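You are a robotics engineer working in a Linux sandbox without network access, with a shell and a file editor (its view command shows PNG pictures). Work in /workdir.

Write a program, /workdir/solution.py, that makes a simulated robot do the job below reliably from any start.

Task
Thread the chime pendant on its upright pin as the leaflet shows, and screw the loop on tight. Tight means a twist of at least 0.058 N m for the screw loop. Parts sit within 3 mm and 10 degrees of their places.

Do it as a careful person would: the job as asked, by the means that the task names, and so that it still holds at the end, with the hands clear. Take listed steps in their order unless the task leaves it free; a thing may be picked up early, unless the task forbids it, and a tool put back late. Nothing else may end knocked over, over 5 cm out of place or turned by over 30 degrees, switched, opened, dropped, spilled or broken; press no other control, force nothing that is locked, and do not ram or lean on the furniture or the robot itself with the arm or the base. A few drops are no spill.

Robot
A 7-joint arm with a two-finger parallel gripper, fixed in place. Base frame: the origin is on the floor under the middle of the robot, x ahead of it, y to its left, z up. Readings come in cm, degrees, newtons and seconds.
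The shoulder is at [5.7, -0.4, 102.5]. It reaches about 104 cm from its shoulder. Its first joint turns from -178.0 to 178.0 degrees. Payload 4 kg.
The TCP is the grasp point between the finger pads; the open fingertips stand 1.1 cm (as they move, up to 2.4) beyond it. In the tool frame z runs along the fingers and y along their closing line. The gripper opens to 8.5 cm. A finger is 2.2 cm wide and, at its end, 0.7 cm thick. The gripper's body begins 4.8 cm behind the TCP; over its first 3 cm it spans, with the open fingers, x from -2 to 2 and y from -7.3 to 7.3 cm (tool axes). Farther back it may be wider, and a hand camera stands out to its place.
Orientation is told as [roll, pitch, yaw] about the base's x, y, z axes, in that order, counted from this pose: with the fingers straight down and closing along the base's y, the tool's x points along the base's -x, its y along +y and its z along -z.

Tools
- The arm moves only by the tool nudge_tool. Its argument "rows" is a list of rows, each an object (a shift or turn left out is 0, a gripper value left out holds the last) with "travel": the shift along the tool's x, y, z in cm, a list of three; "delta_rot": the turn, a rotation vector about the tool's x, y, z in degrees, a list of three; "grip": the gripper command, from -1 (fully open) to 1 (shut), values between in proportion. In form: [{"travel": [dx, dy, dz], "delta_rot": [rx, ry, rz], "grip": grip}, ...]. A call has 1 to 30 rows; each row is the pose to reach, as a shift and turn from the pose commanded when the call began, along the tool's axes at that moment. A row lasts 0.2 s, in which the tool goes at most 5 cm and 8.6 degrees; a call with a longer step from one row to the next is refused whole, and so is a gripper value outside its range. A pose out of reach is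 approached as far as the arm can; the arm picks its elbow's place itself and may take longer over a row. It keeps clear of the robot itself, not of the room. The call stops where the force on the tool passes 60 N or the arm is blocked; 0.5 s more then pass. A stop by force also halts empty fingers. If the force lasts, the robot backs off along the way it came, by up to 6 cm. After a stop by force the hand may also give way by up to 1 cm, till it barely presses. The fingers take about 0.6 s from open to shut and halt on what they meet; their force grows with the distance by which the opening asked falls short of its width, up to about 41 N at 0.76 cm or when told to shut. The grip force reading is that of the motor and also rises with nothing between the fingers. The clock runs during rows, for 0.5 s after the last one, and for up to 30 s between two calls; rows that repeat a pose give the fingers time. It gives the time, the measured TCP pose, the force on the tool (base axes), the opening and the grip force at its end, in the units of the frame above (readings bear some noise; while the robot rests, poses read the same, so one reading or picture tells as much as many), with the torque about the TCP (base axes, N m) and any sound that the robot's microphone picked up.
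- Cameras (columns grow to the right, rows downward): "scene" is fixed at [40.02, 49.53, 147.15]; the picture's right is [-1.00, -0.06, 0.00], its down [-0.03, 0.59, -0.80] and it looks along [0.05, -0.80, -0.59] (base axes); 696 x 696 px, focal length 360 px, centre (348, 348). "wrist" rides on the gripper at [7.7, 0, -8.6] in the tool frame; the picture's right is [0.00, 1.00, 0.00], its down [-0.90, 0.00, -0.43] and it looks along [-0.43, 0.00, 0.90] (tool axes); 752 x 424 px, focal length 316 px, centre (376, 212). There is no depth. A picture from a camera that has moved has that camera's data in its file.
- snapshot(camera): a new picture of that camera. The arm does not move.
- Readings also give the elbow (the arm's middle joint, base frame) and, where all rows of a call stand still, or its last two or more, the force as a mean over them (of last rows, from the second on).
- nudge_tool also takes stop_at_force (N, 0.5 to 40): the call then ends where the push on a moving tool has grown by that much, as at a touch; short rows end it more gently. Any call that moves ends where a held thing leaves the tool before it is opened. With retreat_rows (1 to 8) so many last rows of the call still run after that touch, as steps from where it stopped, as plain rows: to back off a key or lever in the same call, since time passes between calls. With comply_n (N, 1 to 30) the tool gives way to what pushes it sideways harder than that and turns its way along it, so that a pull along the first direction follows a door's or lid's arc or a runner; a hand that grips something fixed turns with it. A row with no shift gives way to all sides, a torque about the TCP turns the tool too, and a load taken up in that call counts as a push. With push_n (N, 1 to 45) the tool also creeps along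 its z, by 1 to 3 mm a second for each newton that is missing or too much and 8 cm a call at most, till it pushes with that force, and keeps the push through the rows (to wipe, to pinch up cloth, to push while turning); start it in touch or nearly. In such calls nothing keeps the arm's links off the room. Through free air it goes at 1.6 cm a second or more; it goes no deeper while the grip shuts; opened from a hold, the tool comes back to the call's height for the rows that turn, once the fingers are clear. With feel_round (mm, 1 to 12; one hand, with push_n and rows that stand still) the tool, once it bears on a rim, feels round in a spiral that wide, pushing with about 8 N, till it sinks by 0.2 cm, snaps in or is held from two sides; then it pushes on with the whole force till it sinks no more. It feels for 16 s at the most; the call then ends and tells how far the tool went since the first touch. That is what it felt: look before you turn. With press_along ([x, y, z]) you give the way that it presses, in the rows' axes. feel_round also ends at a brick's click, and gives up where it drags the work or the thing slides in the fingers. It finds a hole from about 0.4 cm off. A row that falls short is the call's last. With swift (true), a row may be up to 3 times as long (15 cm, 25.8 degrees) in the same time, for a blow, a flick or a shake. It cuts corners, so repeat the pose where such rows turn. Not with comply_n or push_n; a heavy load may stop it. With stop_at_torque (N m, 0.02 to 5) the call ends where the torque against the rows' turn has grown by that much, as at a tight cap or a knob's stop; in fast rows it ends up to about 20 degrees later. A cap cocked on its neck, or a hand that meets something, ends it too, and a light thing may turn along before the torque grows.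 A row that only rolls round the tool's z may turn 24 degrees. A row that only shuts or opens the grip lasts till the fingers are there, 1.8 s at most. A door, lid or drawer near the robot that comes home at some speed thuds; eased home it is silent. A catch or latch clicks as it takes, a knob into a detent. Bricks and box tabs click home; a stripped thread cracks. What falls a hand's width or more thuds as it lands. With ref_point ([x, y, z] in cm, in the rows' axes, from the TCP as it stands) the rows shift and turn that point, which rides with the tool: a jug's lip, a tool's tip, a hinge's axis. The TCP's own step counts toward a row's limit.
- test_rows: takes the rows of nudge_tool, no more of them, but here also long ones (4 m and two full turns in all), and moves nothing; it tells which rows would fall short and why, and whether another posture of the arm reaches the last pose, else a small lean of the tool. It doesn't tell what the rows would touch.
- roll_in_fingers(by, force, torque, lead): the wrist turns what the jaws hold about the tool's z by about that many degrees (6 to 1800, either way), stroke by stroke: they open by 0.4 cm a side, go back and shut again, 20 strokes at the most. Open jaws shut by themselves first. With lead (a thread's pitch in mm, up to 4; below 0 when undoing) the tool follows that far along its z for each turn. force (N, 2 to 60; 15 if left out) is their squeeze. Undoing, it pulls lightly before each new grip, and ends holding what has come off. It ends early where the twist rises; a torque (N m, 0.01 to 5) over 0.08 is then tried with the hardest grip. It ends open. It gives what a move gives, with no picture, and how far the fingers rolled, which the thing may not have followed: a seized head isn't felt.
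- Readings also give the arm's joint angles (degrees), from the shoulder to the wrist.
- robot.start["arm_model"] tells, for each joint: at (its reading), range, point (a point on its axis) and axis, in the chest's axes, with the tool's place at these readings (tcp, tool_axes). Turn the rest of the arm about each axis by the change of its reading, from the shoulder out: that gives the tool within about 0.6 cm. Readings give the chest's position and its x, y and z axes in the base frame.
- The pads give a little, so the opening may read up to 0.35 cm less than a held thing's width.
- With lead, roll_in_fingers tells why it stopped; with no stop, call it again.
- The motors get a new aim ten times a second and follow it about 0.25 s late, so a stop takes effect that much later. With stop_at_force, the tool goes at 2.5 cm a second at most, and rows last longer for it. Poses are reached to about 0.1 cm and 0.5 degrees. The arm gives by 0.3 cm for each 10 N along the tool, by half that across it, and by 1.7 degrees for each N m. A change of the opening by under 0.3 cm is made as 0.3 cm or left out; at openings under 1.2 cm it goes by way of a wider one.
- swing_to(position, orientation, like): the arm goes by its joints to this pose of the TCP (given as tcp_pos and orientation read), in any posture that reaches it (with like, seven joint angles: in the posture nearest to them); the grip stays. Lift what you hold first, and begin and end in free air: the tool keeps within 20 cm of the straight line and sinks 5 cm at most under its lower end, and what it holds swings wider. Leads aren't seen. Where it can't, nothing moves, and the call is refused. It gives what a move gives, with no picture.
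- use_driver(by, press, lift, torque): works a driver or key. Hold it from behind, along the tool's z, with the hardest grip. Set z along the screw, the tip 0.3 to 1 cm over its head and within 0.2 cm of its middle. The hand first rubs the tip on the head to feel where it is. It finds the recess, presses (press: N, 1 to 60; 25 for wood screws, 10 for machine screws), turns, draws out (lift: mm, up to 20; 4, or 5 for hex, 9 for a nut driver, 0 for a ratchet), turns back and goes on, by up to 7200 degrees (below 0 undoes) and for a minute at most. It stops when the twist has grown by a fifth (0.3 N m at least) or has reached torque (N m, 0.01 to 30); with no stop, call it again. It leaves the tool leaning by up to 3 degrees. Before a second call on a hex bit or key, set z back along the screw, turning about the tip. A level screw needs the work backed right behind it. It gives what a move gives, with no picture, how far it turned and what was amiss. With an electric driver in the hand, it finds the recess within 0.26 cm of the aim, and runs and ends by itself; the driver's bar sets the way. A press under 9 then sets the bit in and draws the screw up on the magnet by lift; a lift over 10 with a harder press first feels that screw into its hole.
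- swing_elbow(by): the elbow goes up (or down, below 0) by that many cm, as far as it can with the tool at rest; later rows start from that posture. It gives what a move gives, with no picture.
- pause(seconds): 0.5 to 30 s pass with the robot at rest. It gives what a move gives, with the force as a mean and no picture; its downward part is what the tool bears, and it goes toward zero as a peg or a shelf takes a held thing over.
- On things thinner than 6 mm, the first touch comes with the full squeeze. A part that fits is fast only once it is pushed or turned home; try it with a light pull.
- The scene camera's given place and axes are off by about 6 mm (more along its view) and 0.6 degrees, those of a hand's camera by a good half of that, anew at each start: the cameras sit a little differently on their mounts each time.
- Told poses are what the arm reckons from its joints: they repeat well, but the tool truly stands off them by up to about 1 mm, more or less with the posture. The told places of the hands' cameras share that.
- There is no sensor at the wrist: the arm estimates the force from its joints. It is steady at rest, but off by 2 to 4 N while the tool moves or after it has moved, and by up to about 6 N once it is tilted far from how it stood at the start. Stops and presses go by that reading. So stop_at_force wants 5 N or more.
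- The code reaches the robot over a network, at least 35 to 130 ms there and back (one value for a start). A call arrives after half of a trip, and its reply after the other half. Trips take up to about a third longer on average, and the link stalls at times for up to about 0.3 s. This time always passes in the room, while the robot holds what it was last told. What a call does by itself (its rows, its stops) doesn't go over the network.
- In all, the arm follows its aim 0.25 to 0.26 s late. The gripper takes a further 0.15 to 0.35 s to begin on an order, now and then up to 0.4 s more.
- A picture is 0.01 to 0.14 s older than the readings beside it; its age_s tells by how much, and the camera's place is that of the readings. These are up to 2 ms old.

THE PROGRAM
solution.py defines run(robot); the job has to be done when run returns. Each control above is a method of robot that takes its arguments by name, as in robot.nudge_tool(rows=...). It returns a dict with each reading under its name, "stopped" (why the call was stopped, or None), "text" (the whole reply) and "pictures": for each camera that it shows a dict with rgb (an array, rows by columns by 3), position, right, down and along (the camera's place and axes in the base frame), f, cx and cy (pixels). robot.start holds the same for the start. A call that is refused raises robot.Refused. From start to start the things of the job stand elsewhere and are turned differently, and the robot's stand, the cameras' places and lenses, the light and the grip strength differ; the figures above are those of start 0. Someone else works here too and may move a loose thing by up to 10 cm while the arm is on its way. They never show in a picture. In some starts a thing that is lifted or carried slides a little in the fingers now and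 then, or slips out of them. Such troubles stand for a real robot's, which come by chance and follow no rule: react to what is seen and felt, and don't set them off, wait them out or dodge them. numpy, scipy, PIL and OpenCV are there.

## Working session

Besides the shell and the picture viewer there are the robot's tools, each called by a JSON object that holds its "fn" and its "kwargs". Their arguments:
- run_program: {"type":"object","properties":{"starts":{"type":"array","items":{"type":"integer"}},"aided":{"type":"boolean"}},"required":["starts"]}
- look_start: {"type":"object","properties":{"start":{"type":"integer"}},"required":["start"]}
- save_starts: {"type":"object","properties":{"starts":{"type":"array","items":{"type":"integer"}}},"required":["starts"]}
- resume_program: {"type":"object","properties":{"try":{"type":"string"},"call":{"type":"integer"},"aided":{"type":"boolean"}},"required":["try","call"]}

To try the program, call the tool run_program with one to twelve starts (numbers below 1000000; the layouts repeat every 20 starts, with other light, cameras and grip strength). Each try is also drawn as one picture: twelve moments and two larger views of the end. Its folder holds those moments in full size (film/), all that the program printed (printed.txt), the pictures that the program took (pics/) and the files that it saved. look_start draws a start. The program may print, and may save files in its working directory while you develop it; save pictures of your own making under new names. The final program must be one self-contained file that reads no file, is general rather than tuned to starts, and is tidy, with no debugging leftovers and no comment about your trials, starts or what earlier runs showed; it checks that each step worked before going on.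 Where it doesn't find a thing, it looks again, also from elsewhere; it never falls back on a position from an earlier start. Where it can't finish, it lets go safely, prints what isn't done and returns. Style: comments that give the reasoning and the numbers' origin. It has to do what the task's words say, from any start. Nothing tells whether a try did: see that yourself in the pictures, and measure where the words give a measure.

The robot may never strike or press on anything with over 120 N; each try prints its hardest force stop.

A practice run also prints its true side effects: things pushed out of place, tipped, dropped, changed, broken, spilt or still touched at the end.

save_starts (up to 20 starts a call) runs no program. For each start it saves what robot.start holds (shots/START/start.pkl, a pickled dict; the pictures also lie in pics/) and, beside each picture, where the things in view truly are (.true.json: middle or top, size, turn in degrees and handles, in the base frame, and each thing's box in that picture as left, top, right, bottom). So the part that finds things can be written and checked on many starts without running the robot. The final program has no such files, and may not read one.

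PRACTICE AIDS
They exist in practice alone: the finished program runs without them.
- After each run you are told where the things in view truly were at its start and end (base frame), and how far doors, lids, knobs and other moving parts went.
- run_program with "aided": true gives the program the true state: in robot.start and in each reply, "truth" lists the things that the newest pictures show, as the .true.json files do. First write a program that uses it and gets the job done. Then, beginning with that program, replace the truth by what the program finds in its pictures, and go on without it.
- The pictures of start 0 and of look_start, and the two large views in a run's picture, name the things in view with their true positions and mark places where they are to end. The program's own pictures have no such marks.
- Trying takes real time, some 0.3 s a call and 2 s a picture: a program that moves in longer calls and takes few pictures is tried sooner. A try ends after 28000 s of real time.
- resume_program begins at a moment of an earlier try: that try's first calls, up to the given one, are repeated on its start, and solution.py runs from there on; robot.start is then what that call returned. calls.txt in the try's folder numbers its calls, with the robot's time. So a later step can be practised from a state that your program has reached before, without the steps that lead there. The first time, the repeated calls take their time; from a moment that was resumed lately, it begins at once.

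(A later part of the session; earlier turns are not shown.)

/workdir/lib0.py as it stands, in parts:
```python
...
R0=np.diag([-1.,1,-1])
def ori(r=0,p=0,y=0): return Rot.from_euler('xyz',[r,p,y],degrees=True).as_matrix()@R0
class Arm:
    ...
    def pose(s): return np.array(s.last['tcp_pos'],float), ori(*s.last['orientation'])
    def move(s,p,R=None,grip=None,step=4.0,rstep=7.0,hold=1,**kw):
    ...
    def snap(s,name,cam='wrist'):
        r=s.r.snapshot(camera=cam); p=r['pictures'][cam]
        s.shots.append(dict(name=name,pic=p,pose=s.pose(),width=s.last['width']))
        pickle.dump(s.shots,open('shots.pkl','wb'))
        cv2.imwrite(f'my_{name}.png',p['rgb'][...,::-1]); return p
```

View /workdir/view/near.png

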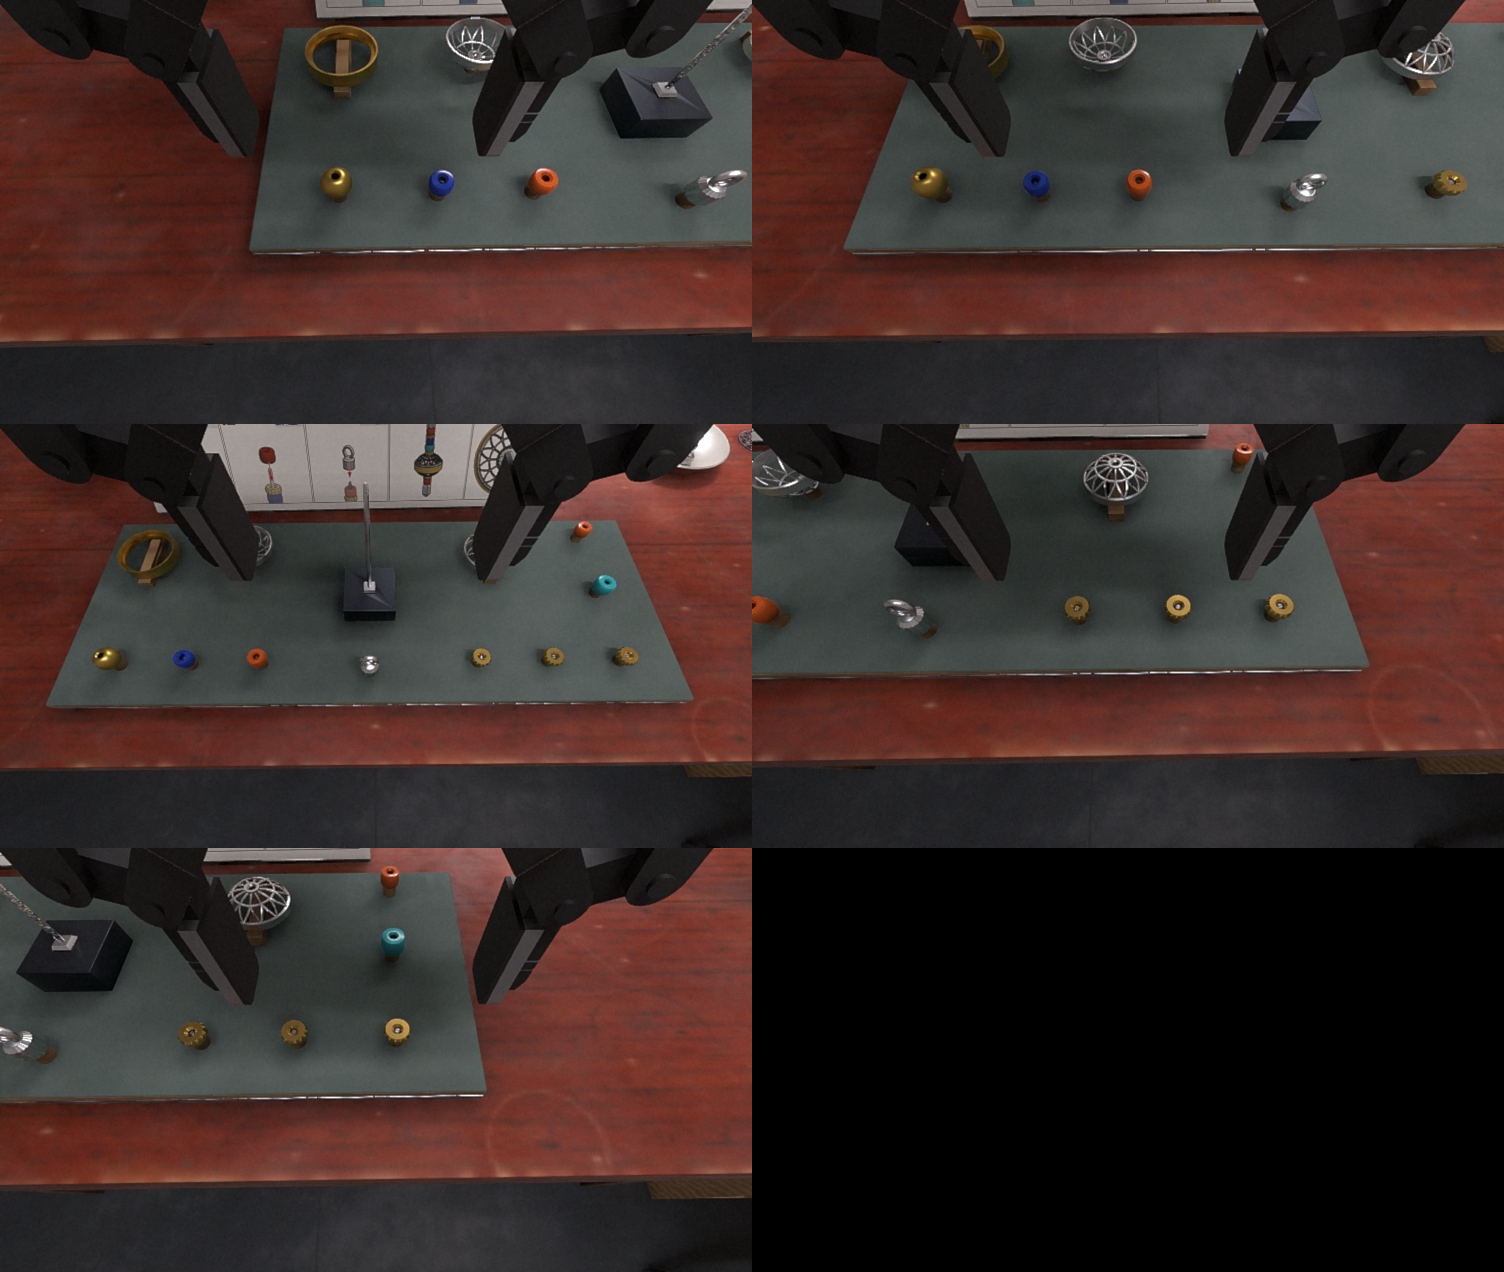

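View /workdir/view/leafz.png

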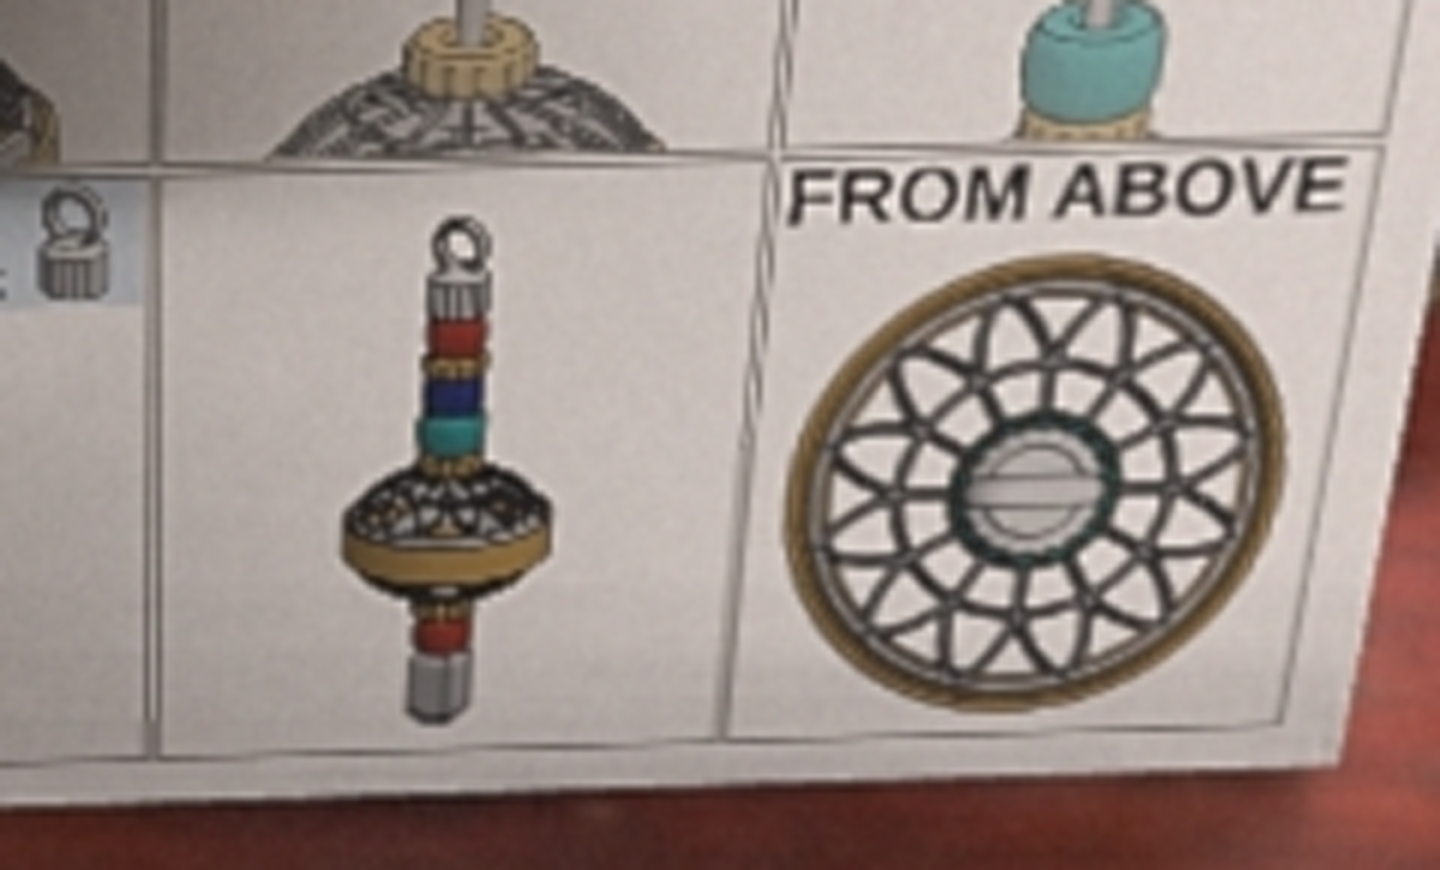

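```bash
cd /workdir && python3 -c "
import cv2,numpy as np
d='runs/003_start0/'
f=lambda n: cv2.rotate(cv2.imread(d+'my_'+n+'.png'),cv2.ROTATE_180)
def c(n,x,y,r=45): 
    im=cv2.copyMakeBorder(f(n),60,60,60,60,cv2.BORDER_CONSTANT)
    return cv2.resize(im[y+60-r:y+60+r,x+60-r:x+60+r],(400,400),interpolation=cv2.INTER_CUBIC)
L=[c('near0',342,58),c('near1',351,45),c('near3',364,58),c('near0',660,90),
c('near0',336,184,25),c('near0',441,184,25),c('near1',388,184,25),c('near0',710,186,40),
c('near3',426,184,25),c('near4',393,95,25),c('near2',367,80,30),c('near1',553,190,25)]
cv2.imwrite('view/z.png',np.vstack([np.hstack(L[i*4:i*4+4]) for i in range(3)]))
"
```

```text
(no output)
```

View /workdir/view/z.png

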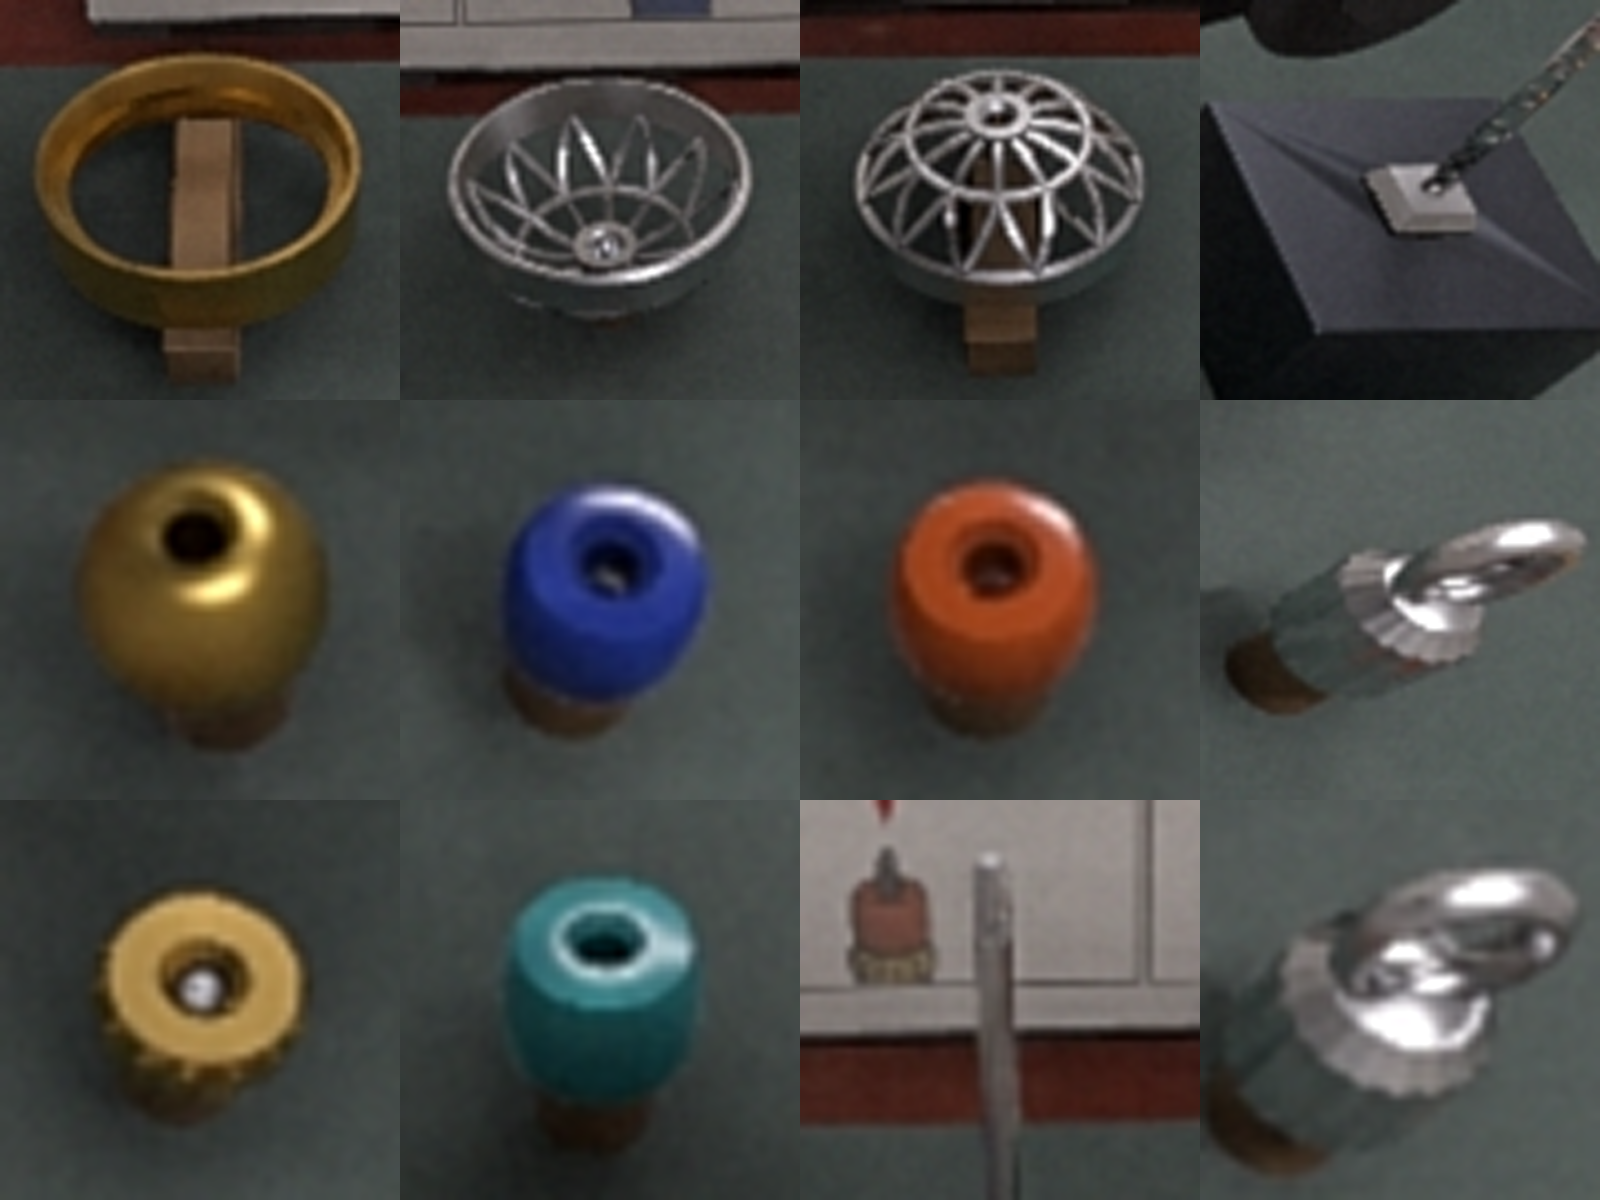

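```bash
cd /workdir && cat lib0.py > solution.py; cat >> solution.py <<'EOF'
def run(robot):
    a=Arm(robot)
    def pr(tag,r): print(tag,r['t'],r['tcp_pos'],r['orientation'],r['force'],r['wrist_torque'],r['width'],r['grip_force'],r['stopped'])
    def raw(tag,d,n=1,hold=0,rot=(0,0,0),**kw):
        t=R0@np.array(d,float)
        rows=[{'travel':list(map(float,t*i/n)),'delta_rot':[float(x*i/n) for x in rot]} for i in list(range(1,n+1))+[n]*hold]
        a.last=robot.nudge_tool(rows=rows,**kw); pr(tag,a.last)
    a.move([45,-5,115],ori())
    r=a.move([55.5,-5,108],ori()); print(r['text']); print(r.keys())
    for i in range(3): pr('pause',robot.pause(seconds=0.5))
    for i in range(3): raw('zero',[0,0,0])
    for i in range(6): raw('x+.03',[0.03,0,0])
    for i in range(6): raw('x-.03',[-0.03,0,0])
    for i in range(4): raw('y+.05',[0,0.05,0])
    for i in range(4): raw('y-.05',[0,-0.05,0])
    for i in range(4): raw('z-.3',[0,0,-.3])
    for i in range(2): raw('z+.6',[0,0,.6])
    for i in range(2): raw('z-.6 slow',[0,0,-.6],n=6,hold=2)
    raw('z+1.2 stop',[0,0,1.2],n=6,hold=0,stop_at_force=5)
    raw('z-1.2 stop',[0,0,-1.2],n=6,hold=0,stop_at_force=5)
    for i in range(3): raw('rot y.2',[0,0,0],rot=(0,.2,0))
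    for i in range(3): raw('rot y-.2',[0,0,0],rot=(0,-.2,0))
    for g in (-.5,0,.2,.4,.5,.6,.7,.8,.9,1,.6,0,-1):
        r=robot.nudge_tool(rows=[{'grip':g}]); pr(f'grip {g}',r); a.last=r
        if g in (0,.6,1): a.snap(f'g{g}')
EOF
```

```text
(no output)
```

{"fn": "run_program", "kwargs": {"starts": [0]}}

```text
start 0: the program ran to its end; ended at 62 s after 62 calls; force stops 0; side effects: none; picture: runs/004_start0/film.png
truly, at the start (base frame, cm): carnelian bead middle [50.0, 3.0, 92.3], turned -90.0 degrees; fluted spacer middle [50.0, -13.0, 92.1], turned -90.0 degrees; pierced dome middle [59.5, 5.0, 92.6], turned -90.0 degrees; chime ball middle [50.0, 13.5, 92.6], turned -90.0 degrees; gilt band middle [59.5, 13.5, 92.3], turned -90.0 degrees; pierced dome middle [59.5, -15.0, 92.6], turned -90.0 degrees; fluted spacer middle [50.0, -18.2, 92.1], turned -90.0 degrees; turquoise bead middle [55.9, -23.5, 92.4], turned -90.0 degrees; lapis bead middle [50.0, 8.2, 92.3], turned -90.0 degrees; fluted spacer middle [50.0, -23.5, 92.1], turned -90.0 degrees; carnelian bead middle [61.7, -23.5, 92.3], turned -90.0 degrees; screw loop middle [49.3, -5.0, 93.0], turned -90.0 degrees
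truly, at the end (base frame, cm): carnelian bead middle [50.0, 3.0, 92.3], turned -90.0 degrees; fluted spacer middle [50.0, -13.0, 92.1], turned -90.0 degrees; pierced dome middle [59.5, 5.0, 92.6], turned -90.0 degrees; chime ball middle [50.0, 13.5, 92.6], turned -90.0 degrees; gilt band middle [59.5, 13.5, 92.3], turned -90.0 degrees; pierced dome middle [59.5, -15.0, 92.6], turned -90.0 degrees; fluted spacer middle [50.0, -18.2, 92.1], turned -90.0 degrees; turquoise bead middle [55.9, -23.5, 92.4], turned -90.0 degrees; lapis bead middle [50.0, 8.2, 92.3], turned -90.0 degrees; fluted spacer middle [50.0, -23.5, 92.1], turned -90.0 degrees; carnelian bead middle [61.7, -23.5, 92.3], turned -90.0 degrees; screw loop middle [49.3, -5.0, 93.0], turned -90.0 degrees; pendant pin middle [55.5, -5.0, 96.8], turned -90.0 degrees; bead board middle [55.5, -5.0, 91.4], turned -90.0 degrees; pendant leaflet middle [75.3, -3.1, 102.0], turned -89.0 degrees; binding wire spool middle [76.0, -27.5, 92.5], turned -90.0 degrees
01] 8.52 0.0 None
z+.6 31.3 [55.47, -5.09, 108.08] [0.2, 0.0, -0.2] [-0.8, -0.4, -0.4] [0.01, 0.06, -0.04] 8.52 0.2 None
z-.6 slow 33.6 [55.43, -5.05, 107.49] [0.2, 0.0, -0.1] [1.2, -0.8, 1.5] [0.07, 0.33, 0.15] 8.52 0.1 None
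z-.6 slow 35.9 [55.48, -5.04, 106.87] [0.2, 0.0, -0.1] [0.2, -0.7, 1.0] [0.09, 0.21, 0.1] 8.52 0.0 None
z+1.2 stop 37.7 [55.45, -5.05, 108.11] [0.2, 0.0, -0.2] [0.6, -0.7, -0.9] [0.05, 0.28, -0.02] 8.52 0.0 None
z-1.2 stop 39.5 [55.51, -5.03, 106.82] [0.2, 0.0, -0.1] [0.5, 1.1, -0.4] [-0.07, 0.16, 0.04] 8.52 0.1 None
rot y.2 40.3 [55.5, -5.03, 106.82] [0.2, 0.0, -0.1] [0.6, 1.3, -0.2] [-0.09, 0.17, 0.04] 8.52 0.1 None
rot y.2 41.1 [55.5, -5.03, 106.83] [0.2, 0.0, -0.1] [0.6, 1.1, -0.3] [-0.05, 0.19, 0.04] 8.52 0.2 None
rot y.2 41.9 [55.51, -5.03, 106.81] [0.1, 0.6, 0.3] [1.3, -0.5, 0.5] [0.17, 0.31, 0.12] 8.52 0.1 None
rot y-.2 42.7 [55.51, -5.04, 106.83] [0.1, 0.5, 0.3] [0.9, -0.5, 0.3] [0.18, 0.28, 0.1] 8.52 0.0 None
rot y-.2 43.5 [55.51, -5.04, 106.86] [0.2, 0.0, 0.3] [0.4, -0.7, -0.9] [0.19, 0.22, -0.02] 8.52 0.1 None
rot y-.2 44.3 [55.5, -5.04, 106.83] [0.2, 0.0, 0.3] [0.4, -0.8, -0.8] [0.2, 0.2, -0.02] 8.52 0.0 None
grip -0.5 45.5 [55.5, -5.04, 106.83] [0.2, 0.0, 0.3] [0.5, -0.8, -0.9] [0.21, 0.22, -0.02] 6.4 0.1 None
grip 0 47.2 [55.5, -5.04, 106.84] [0.2, 0.0, 0.3] [0.7, -0.8, -1.0] [0.21, 0.25, -0.02] 4.2 0.1 None
grip 0.2 48.5 [55.5, -5.04, 106.84] [0.2, 0.0, 0.3] [0.3, -0.6, -0.8] [0.16, 0.17, -0.01] 3.4 0.2 None
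grip 0.4 49.7 [55.5, -5.04, 106.84] [0.2, 0.0, 0.3] [0.6, -0.7, -0.9] [0.18, 0.23, -0.04] 2.52 0.0 None
grip 0.5 51.1 [55.5, -5.04, 106.83] [0.2, 0.0, 0.3] [0.5, -0.5, -0.9] [0.17, 0.22, -0.02] 2.12 0.0 None
grip 0.6 52.3 [55.5, -5.04, 106.84] [0.2, 0.0, 0.3] [0.6, -0.9, -0.9] [0.22, 0.23, -0.02] 1.72 0.1 None
grip 0.7 53.4 [55.5, -5.04, 106.84] [0.2, 0.0, 0.3] [0.4, -0.7, -0.8] [0.2, 0.2, -0.03] 1.32 0.1 None
grip 0.8 54.4 [55.5, -5.04, 106.84] [0.2, 0.0, 0.3] [0.6, -0.7, -0.9] [0.19, 0.24, -0.02] 0.84 0.0 None
grip 0.9 55.8 [55.5, -5.04, 106.84] [0.2, 0.0, 0.3] [0.7, -0.8, -0.8] [0.2, 0.25, -0.01] 0.44 0.0 None
grip 1 57.0 [55.5, -5.04, 106.84] [0.2, 0.0, 0.3] [0.7, -0.9, -0.8] [0.23, 0.22, -0.03] 0.0 33.1 None
grip 0.6 58.6 [55.5, -5.04, 106.84] [0.2, 0.0, 0.3] [0.6, -0.9, -1.0] [0.21, 0.23, -0.03] 1.68 0.0 None
grip 0 60.0 [55.5, -5.04, 106.83] [0.2, 0.0, 0.3] [0.5, -0.8, -1.0] [0.19, 0.23, -0.02] 4.28 0.1 None
grip -1 61.8 [55.5, -5.04, 106.84] [0.2, 0.0, 0.3] [0.4, -0.7, -0.9] [0.2, 0.2, -0.01] 8.52 0.2 None
```

```bash
cd /workdir && head -55 runs/004_start0/printed.txt; python3 -c "
import cv2,numpy as np
d='runs/004_start0/'
f=lambda n: cv2.rotate(cv2.imread(d+'my_'+n+'.png'),cv2.ROTATE_180)
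g=lambda a:(255*(a/255.)**0.6).astype(np.uint8)
cv2.imwrite('view/z.png',g(np.vstack([np.hstack([f('g0'),f('g0.6')]),np.hstack([f('g1'),f('g1')*0])])))
"
```

```text
t: 4.2
tcp_pos: [55.49, -5.08, 108.03]
orientation: [0.2, 0.1, -0.2]
force: [0.1, 0.0, 0.8]
wrist_torque: [0.03, 0.11, -0.05]
width: 8.52
grip_force: 0.1
joint angles: [-4.6, 25.9, 2.6, 66.6, -1.3, 87.7, -173.2]
elbow: [24.29, -1.98, 140.3]
joints allow a turn about the tool's z of: [0.0, -360.0]
chest position: [-0.01, 0.0, 102.46]
chest axes: [[1.0, 0.0, 0.0], [0.0, 1.0, 0.0], [0.0, 0.0, 1.0]]
dict_keys(['stopped', 'text', 't', 'tcp_pos', 'orientation', 'force', 'wrist_torque', 'width', 'grip_force', 'joint angles', 'elbow', "joints allow a turn about the tool's z of", 'chest position', 'chest axes', 'pictures'])
pause 5.3 [55.45, -5.08, 108.08] [0.2, 0.0, -0.2] [-0.2, 0.2, 0.8] [0.03, 0.06, -0.02] 8.52 0.0 None
pause 6.4 [55.45, -5.08, 108.07] [0.2, 0.0, -0.2] [-0.1, 0.1, 0.9] [0.03, 0.1, -0.03] 8.52 0.0 None
pause 7.5 [55.45, -5.08, 108.07] [0.2, 0.0, -0.2] [0.0, 0.0, 1.0] [0.05, 0.1, -0.04] 8.52 0.1 None
zero 8.3 [55.45, -5.08, 108.07] [0.2, 0.0, -0.2] [-0.3, 0.1, 1.0] [0.04, 0.05, -0.03] 8.52 0.1 None
zero 9.1 [55.45, -5.08, 108.07] [0.2, 0.0, -0.2] [-0.1, 0.4, 1.1] [-0.01, 0.09, -0.03] 8.52 0.0 None
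zero 9.9 [55.45, -5.08, 108.07] [0.2, 0.0, -0.2] [-0.3, 0.3, 1.0] [0.01, 0.05, -0.02] 8.52 0.1 None
x+.03 10.7 [55.45, -5.08, 108.07] [0.2, 0.0, -0.2] [-0.3, 0.3, 1.0] [0.02, 0.05, -0.01] 8.52 0.0 None
x+.03 11.6 [55.55, -5.06, 108.06] [0.2, 0.1, -0.2] [-0.9, -0.4, 0.2] [0.1, -0.01, 0.01] 8.52 0.2 None
x+.03 12.4 [55.55, -5.06, 108.07] [0.2, 0.0, -0.2] [-0.8, -0.4, 0.2] [0.11, 0.0, 0.02] 8.52 0.1 None
x+.03 13.2 [55.55, -5.06, 108.07] [0.2, 0.0, -0.2] [-0.7, -0.3, 0.1] [0.12, 0.03, 0.03] 8.52 0.1 None
x+.03 14.0 [55.66, -5.07, 108.08] [0.2, 0.1, -0.2] [0.3, -0.5, -0.7] [0.16, 0.17, 0.02] 8.52 0.0 None
x+.03 14.8 [55.66, -5.07, 108.09] [0.2, 0.0, -0.2] [0.2, -0.3, -0.7] [0.13, 0.16, 0.03] 8.52 0.0 None
x-.03 15.6 [55.66, -5.07, 108.09] [0.2, 0.0, -0.2] [0.1, -0.3, -0.7] [0.13, 0.15, 0.02] 8.52 0.0 None
x-.03 16.4 [55.66, -5.07, 108.09] [0.2, 0.0, -0.2] [0.3, -0.4, -0.8] [0.15, 0.16, 0.03] 8.52 0.0 None
x-.03 17.3 [55.55, -5.08, 108.1] [0.2, 0.0, -0.2] [0.0, 0.3, -0.2] [0.07, 0.06, 0.06] 8.52 0.0 None
x-.03 18.1 [55.55, -5.07, 108.09] [0.2, 0.0, -0.2] [-0.1, 0.3, -0.2] [0.08, 0.04, 0.03] 8.52 0.0 None
x-.03 18.9 [55.55, -5.08, 108.09] [0.2, 0.0, -0.2] [0.1, 0.1, 0.0] [0.1, 0.06, 0.06] 8.52 0.1 None
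x-.03 19.8 [55.46, -5.09, 108.08] [0.2, 0.0, -0.2] [0.4, -0.2, 0.9] [0.12, 0.17, 0.08] 8.52 0.0 None
y+.05 20.6 [55.45, -4.96, 108.08] [0.2, 0.1, -0.1] [0.8, -0.9, 1.4] [0.18, 0.23, 0.05] 8.52 0.1 None
y+.05 21.4 [55.45, -4.97, 108.09] [0.2, 0.0, -0.2] [0.7, -1.1, 1.6] [0.22, 0.21, 0.06] 8.52 0.2 None
y+.05 22.2 [55.46, -4.86, 108.09] [0.2, 0.1, -0.1] [2.4, -0.9, 2.0] [0.17, 0.44, 0.06] 8.52 0.1 None
y+.05 23.0 [55.46, -4.87, 108.11] [0.2, 0.0, -0.2] [2.4, -0.8, 2.2] [0.17, 0.47, 0.06] 8.52 0.0 None
y-.05 23.8 [55.46, -4.87, 108.1] [0.2, 0.0, -0.2] [2.4, -0.7, 2.2] [0.16, 0.45, 0.07] 8.52 0.1 None
y-.05 24.6 [55.45, -4.99, 108.1] [0.2, 0.0, -0.2] [0.5, -1.2, 0.7] [0.21, 0.18, 0.02] 8.52 0.2 None
y-.05 25.4 [55.45, -4.97, 108.09] [0.2, 0.0, -0.2] [0.6, -1.2, 0.8] [0.19, 0.2, 0.02] 8.52 0.0 None
y-.05 26.3 [55.44, -5.08, 108.1] [0.2, 0.0, -0.2] [-0.1, -0.7, 0.7] [0.09, 0.13, 0.03] 8.52 0.0 None
z-.3 27.1 [55.44, -5.08, 107.8] [0.2, 0.1, -0.2] [1.1, -1.5, -0.3] [0.3, 0.31, 0.08] 8.52 0.0 None
z-.3 27.9 [55.45, -5.07, 107.46] [0.2, 0.1, -0.2] [1.3, -0.7, 0.7] [0.19, 0.37, 0.12] 8.52 0.0 None
z-.3 28.7 [55.46, -5.08, 107.17] [0.2, 0.0, -0.2] [2.0, -1.8, 1.7] [0.27, 0.47, 0.04] 8.52 0.1 None
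z-.3 29.5 [55.44, -5.08, 106.88] [0.2, 0.1, -0.2] [-0.9, -1.9, 1.3] [0.32, 0.04, -0.07] 8.52 0.0 None
z+.6 30.3 [55.42, -5.08, 107.44] [0.2, 0.0, -0.2] [0.2, -0.5, 0.8] [0.06, 0.05, -0.01] 8.52 0.0 None
z+.6 31.3 [55.47, -5.09, 108.08] [0.2, 0.0, -0.2] [-0.8, -0.4, -0.4] [0.01, 0.06, -0.04] 8.52 0.2 None
z-.6 slow 33.6 [55.43, -5.05, 107.49] [0.2, 0.0, -0.1] [1.2, -0.8, 1.5] [0.07, 0.33, 0.15] 8.52 0.1 None
z-.6 slow 35.9 [55.48, -5.04, 106.87] [0.2, 0.0, -0.1] [0.2, -0.7, 1.0] [0.09, 0.21, 0.1] 8.52 0.0 None
z+1.2 stop 37.7 [55.45, -5.05, 108.11] [0.2, 0.0, -0.2] [0.6, -0.7, -0.9] [0.05, 0.28, -0.02] 8.52 0.0 None
z-1.2 stop 39.5 [55.51, -5.03, 106.82] [0.2, 0.0, -0.1] [0.5, 1.1, -0.4] [-0.07, 0.16, 0.04] 8.52 0.1 None
rot y.2 40.3 [55.5, -5.03, 106.82] [0.2, 0.0, -0.1] [0.6, 1.3, -0.2] [-0.09, 0.17, 0.04] 8.52 0.1 None
rot y.2 41.1 [55.5, -5.03, 106.83] [0.2, 0.0, -0.1] [0.6, 1.1, -0.3] [-0.05, 0.19, 0.04] 8.52 0.2 None
rot y.2 41.9 [55.51, -5.03, 106.81] [0.1, 0.6, 0.3] [1.3, -0.5, 0.5] [0.17, 0.31, 0.12] 8.52 0.1 None
rot y-.2 42.7 [55.51, -5.04, 106.83] [0.1, 0.5, 0.3] [0.9, -0.5, 0.3] [0.18, 0.28, 0.1] 8.52 0.0 None
rot y-.2 43.5 [55.51, -5.04, 106.86] [0.2, 0.0, 0.3] [0.4, -0.7, -0.9] [0.19, 0.22, -0.02] 8.52 0.1 None
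rot y-.2 44.3 [55.5, -5.04, 106.83] [0.2, 0.0, 0.3] [0.4, -0.8, -0.8] [0.2, 0.2, -0.02] 8.52 0.0 None
```

View /workdir/view/z.png

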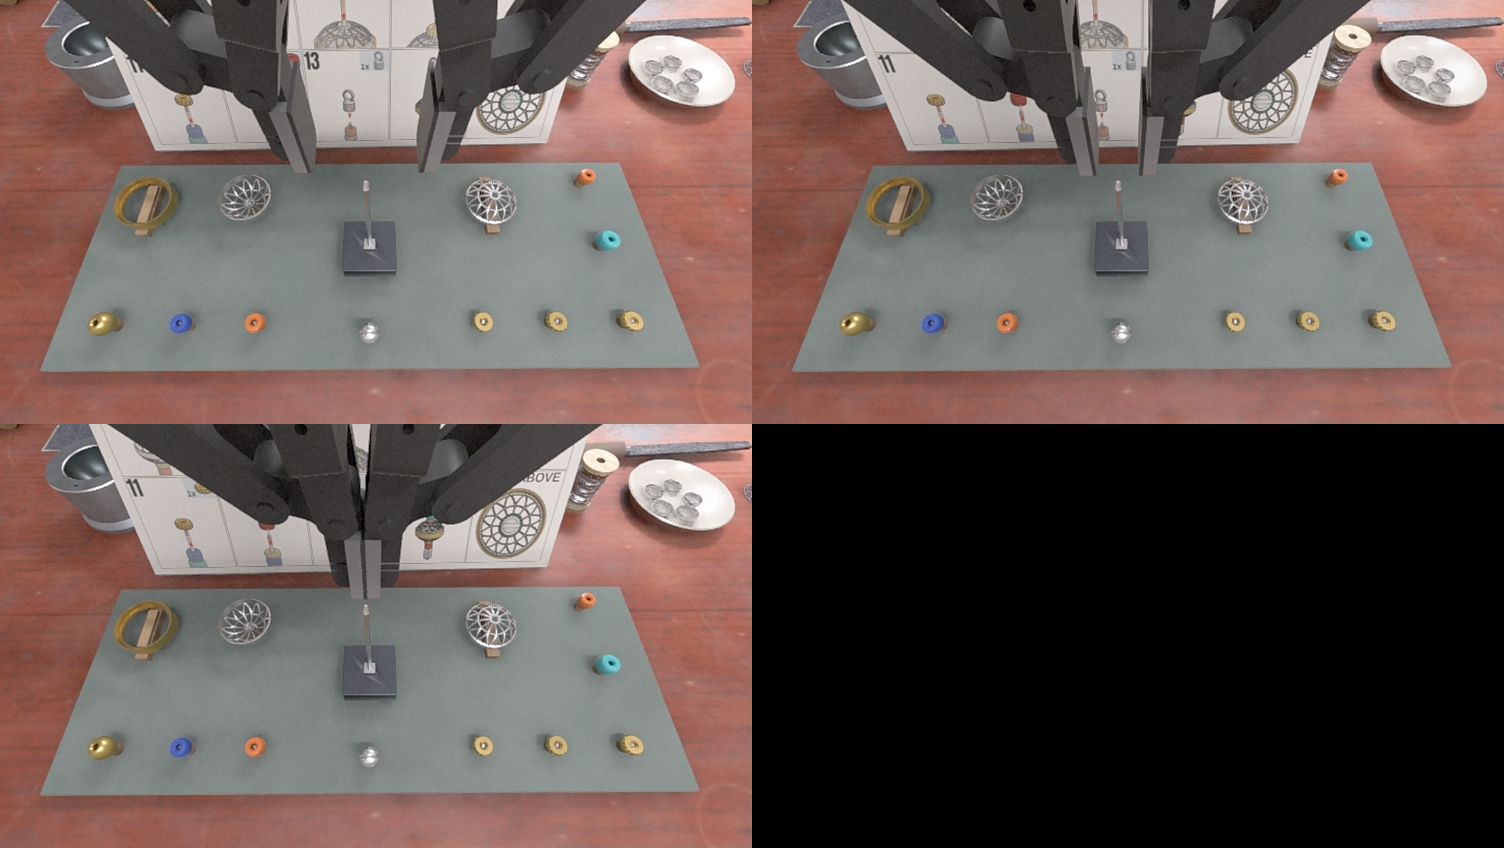

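```bash
cd /workdir && cat lib0.py > solution.py; cat >> solution.py <<'EOF'
def run(robot):
    a=Arm(robot)
    rng=np.random.default_rng(0)
    p,R=a.pose(); log=[]
    def go(pt,Rt,tag):
        nonlocal p,R
        d=R.T@(pt-p); rv=Rot.from_matrix(R.T@Rt).as_rotvec(degrees=True)
        n=max(1,int(np.ceil(max(np.linalg.norm(d)/4,np.linalg.norm(rv)/7))))
        rows=[{'travel':list(map(float,d*i/n)),'delta_rot':list(map(float,rv*i/n))} for i in list(range(1,n+1))+[n]*3]
        r=robot.nudge_tool(rows=rows); p,R=np.array(pt,float),Rt
        e=Rot.from_matrix(Rt@R0).as_euler('xyz',degrees=True)
        print(tag,np.round(pt,3),r['tcp_pos'],np.round(np.array(r['tcp_pos'])-pt,2),np.round(e,2),r['orientation'],r['force'],r['joint angles'])
        log.append((tag,pt,e,r['tcp_pos'],r['orientation'],r['force']))
    c=np.array([55.5,-5,110])
    go(c,ori(),'a')
    for i in range(25): go(c+rng.uniform(-.5,.5,3),ori(),'small')
    for i in range(12):
        go(c+rng.uniform(-1,1,3)*[8,18,3],ori(),'far'); go(c,ori(),'back')
    for i in range(15): go(c,ori(*rng.uniform(-2,2,3)),'rot')
    for i in range(10): go(c+rng.uniform(-.5,.5,3),ori(0,0,-30),'yaw')
    go(c,ori(),'a')
    pickle.dump(log,open('log.pkl','wb'))
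EOF
```

```text
(no output)
```

{"fn": "run_program", "kwargs": {"starts": [0]}}

```text
start 0: the program ran to its end; ended at 122 s after 76 calls; force stops 0; side effects: none; picture: runs/005_start0/film.png
truly, at the start (base frame, cm): carnelian bead middle [50.0, 3.0, 92.3], turned -90.0 degrees; fluted spacer middle [50.0, -13.0, 92.1], turned -90.0 degrees; pierced dome middle [59.5, 5.0, 92.6], turned -90.0 degrees; chime ball middle [50.0, 13.5, 92.6], turned -90.0 degrees; gilt band middle [59.5, 13.5, 92.3], turned -90.0 degrees; pierced dome middle [59.5, -15.0, 92.6], turned -90.0 degrees; fluted spacer middle [50.0, -18.2, 92.1], turned -90.0 degrees; turquoise bead middle [55.9, -23.5, 92.4], turned -90.0 degrees; lapis bead middle [50.0, 8.2, 92.3], turned -90.0 degrees; fluted spacer middle [50.0, -23.5, 92.1], turned -90.0 degrees; carnelian bead middle [61.7, -23.5, 92.3], turned -90.0 degrees; screw loop middle [49.3, -5.0, 93.0], turned -90.0 degrees
truly, at the end (base frame, cm): carnelian bead middle [50.0, 3.0, 92.3], turned -90.0 degrees; fluted spacer middle [50.0, -13.0, 92.1], turned -90.0 degrees; pierced dome middle [59.5, 5.0, 92.6], turned -90.0 degrees; chime ball middle [50.0, 13.5, 92.6], turned -90.0 degrees; gilt band middle [59.5, 13.5, 92.3], turned -90.0 degrees; pierced dome middle [59.5, -15.0, 92.6], turned -90.0 degrees; fluted spacer middle [50.0, -18.2, 92.1], turned -90.0 degrees; turquoise bead middle [55.9, -23.5, 92.4], turned -90.0 degrees; lapis bead middle [50.0, 8.2, 92.3], turned -90.0 degrees; fluted spacer middle [50.0, -23.5, 92.1], turned -90.0 degrees; carnelian bead middle [61.7, -23.5, 92.3], turned -90.0 degrees; screw loop middle [49.3, -5.0, 93.0], turned -90.0 degrees; pendant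 pin middle [55.5, -5.0, 96.8], turned -90.0 degrees; bead board middle [55.5, -5.0, 91.4], turned -90.0 degrees; pendant leaflet middle [75.3, -3.1, 102.0], turned -89.0 degrees; binding wire spool middle [76.0, -27.5, 92.5], turned -90.0 degrees
4.96, 110.0] [0.01 0.04 0.  ] [-0.37  1.64 -1.83] [-0.1, 1.8, -1.6] [1.2, 0.2, 1.2] [25.2, 36.0, 65.6, 62.3, -31.9, 100.8, -151.8]
rot [ 55.5  -5.  110. ] [55.5, -4.99, 109.95] [ 0.    0.01 -0.05] [ 1.29 -0.34  1.32] [1.5, -0.5, 1.3] [0.3, -1.0, 2.0] [25.5, 34.1, 65.0, 65.1, -32.4, 98.1, -148.4]
rot [ 55.5  -5.  110. ] [55.5, -4.97, 109.96] [ 0.    0.03 -0.04] [-1.96 -0.54 -1.69] [-1.8, -0.7, -1.6] [1.6, -0.4, 0.7] [28.6, 34.4, 67.1, 65.8, -30.3, 96.5, -152.1]
rot [ 55.5  -5.  110. ] [55.51, -4.99, 110.04] [0.01 0.01 0.04] [ 0.61 -0.9   0.81] [0.7, -1.0, 0.8] [1.0, -1.1, 0.7] [26.5, 33.7, 65.5, 65.7, -31.7, 97.1, -149.1]
yaw [ 55.944  -5.373 110.365] [55.91, -5.34, 110.38] [-0.03  0.03  0.02] [  0.   0. -30.] [0.1, 0.2, -30.0] [1.0, -1.1, 1.0] [27.6, 39.0, 76.1, 62.8, -38.9, 103.0, -175.3]
yaw [ 55.059  -5.119 109.93 ] [55.0, -5.13, 109.9] [-0.06 -0.01 -0.03] [  0.   0. -30.] [0.1, 0.2, -30.0] [2.4, 0.1, 0.9] [29.6, 38.2, 76.9, 65.9, -37.9, 101.4, -174.6]
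yaw [ 55.489  -4.524 110.276] [55.42, -4.51, 110.27] [-0.07  0.01 -0.01] [  0.   0. -30.] [0.1, 0.2, -30.0] [0.5, -2.5, 0.0] [29.5, 38.5, 76.6, 64.3, -38.3, 102.3, -175.8]
yaw [ 55.309  -5.23  110.363] [55.27, -5.2, 110.38] [-0.04  0.03  0.02] [  0.   0. -30.] [0.1, 0.2, -30.0] [-0.5, -0.8, 2.7] [29.1, 38.8, 77.8, 64.4, -38.9, 102.7, -174.5]
yaw [ 55.881  -4.989 109.844] [55.87, -4.94, 109.8] [-0.01  0.05 -0.04] [  0.   0. -30.] [0.1, 0.2, -30.0] [1.5, -1.4, 0.5] [28.7, 39.6, 77.3, 64.1, -39.6, 102.4, -174.9]
yaw [ 55.995  -5.184 109.683] [55.98, -5.15, 109.68] [-0.01  0.03 -0.  ] [  0.   0. -30.] [0.1, 0.2, -30.0] [0.1, -1.2, -0.1] [28.4, 39.8, 77.1, 63.9, -39.7, 102.4, -174.7]
yaw [ 55.88   -4.688 110.168] [55.84, -4.73, 110.14] [-0.04 -0.04 -0.03] [  0.   0. -30.] [0.1, 0.2, -30.0] [2.0, -0.3, 0.3] [28.9, 39.4, 77.3, 63.5, -39.5, 102.9, -175.3]
yaw [ 55.958  -4.574 110.248] [55.93, -4.6, 110.22] [-0.03 -0.03 -0.03] [  0.   0. -30.] [0.1, 0.2, -30.0] [0.7, 0.2, -0.8] [28.8, 39.5, 77.2, 63.1, -39.6, 103.2, -175.6]
yaw [ 55.861  -5.253 109.641] [55.87, -5.23, 109.58] [ 0.01  0.02 -0.06] [  0.   0. -30.] [0.1, 0.2, -30.0] [0.7, 0.1, 0.7] [28.5, 39.6, 77.1, 64.3, -39.5, 102.1, -174.6]
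yaw [ 55.67   -4.785 109.667] [55.68, -4.77, 109.67] [0.01 0.02 0.  ] [  0.   0. -30.] [0.1, 0.2, -30.0] [1.7, -0.1, 1.0] [29.3, 39.4, 77.3, 64.8, -39.3, 102.0, -174.9]
a [ 55.5  -5.  110. ] [55.46, -5.02, 109.99] [-0.04 -0.02 -0.01] [0. 0. 0.] [0.1, 0.2, -0.2] [-0.7, -0.5, -0.7] [27.8, 36.5, 71.2, 64.6, -34.9, 100.1, -147.8]
```

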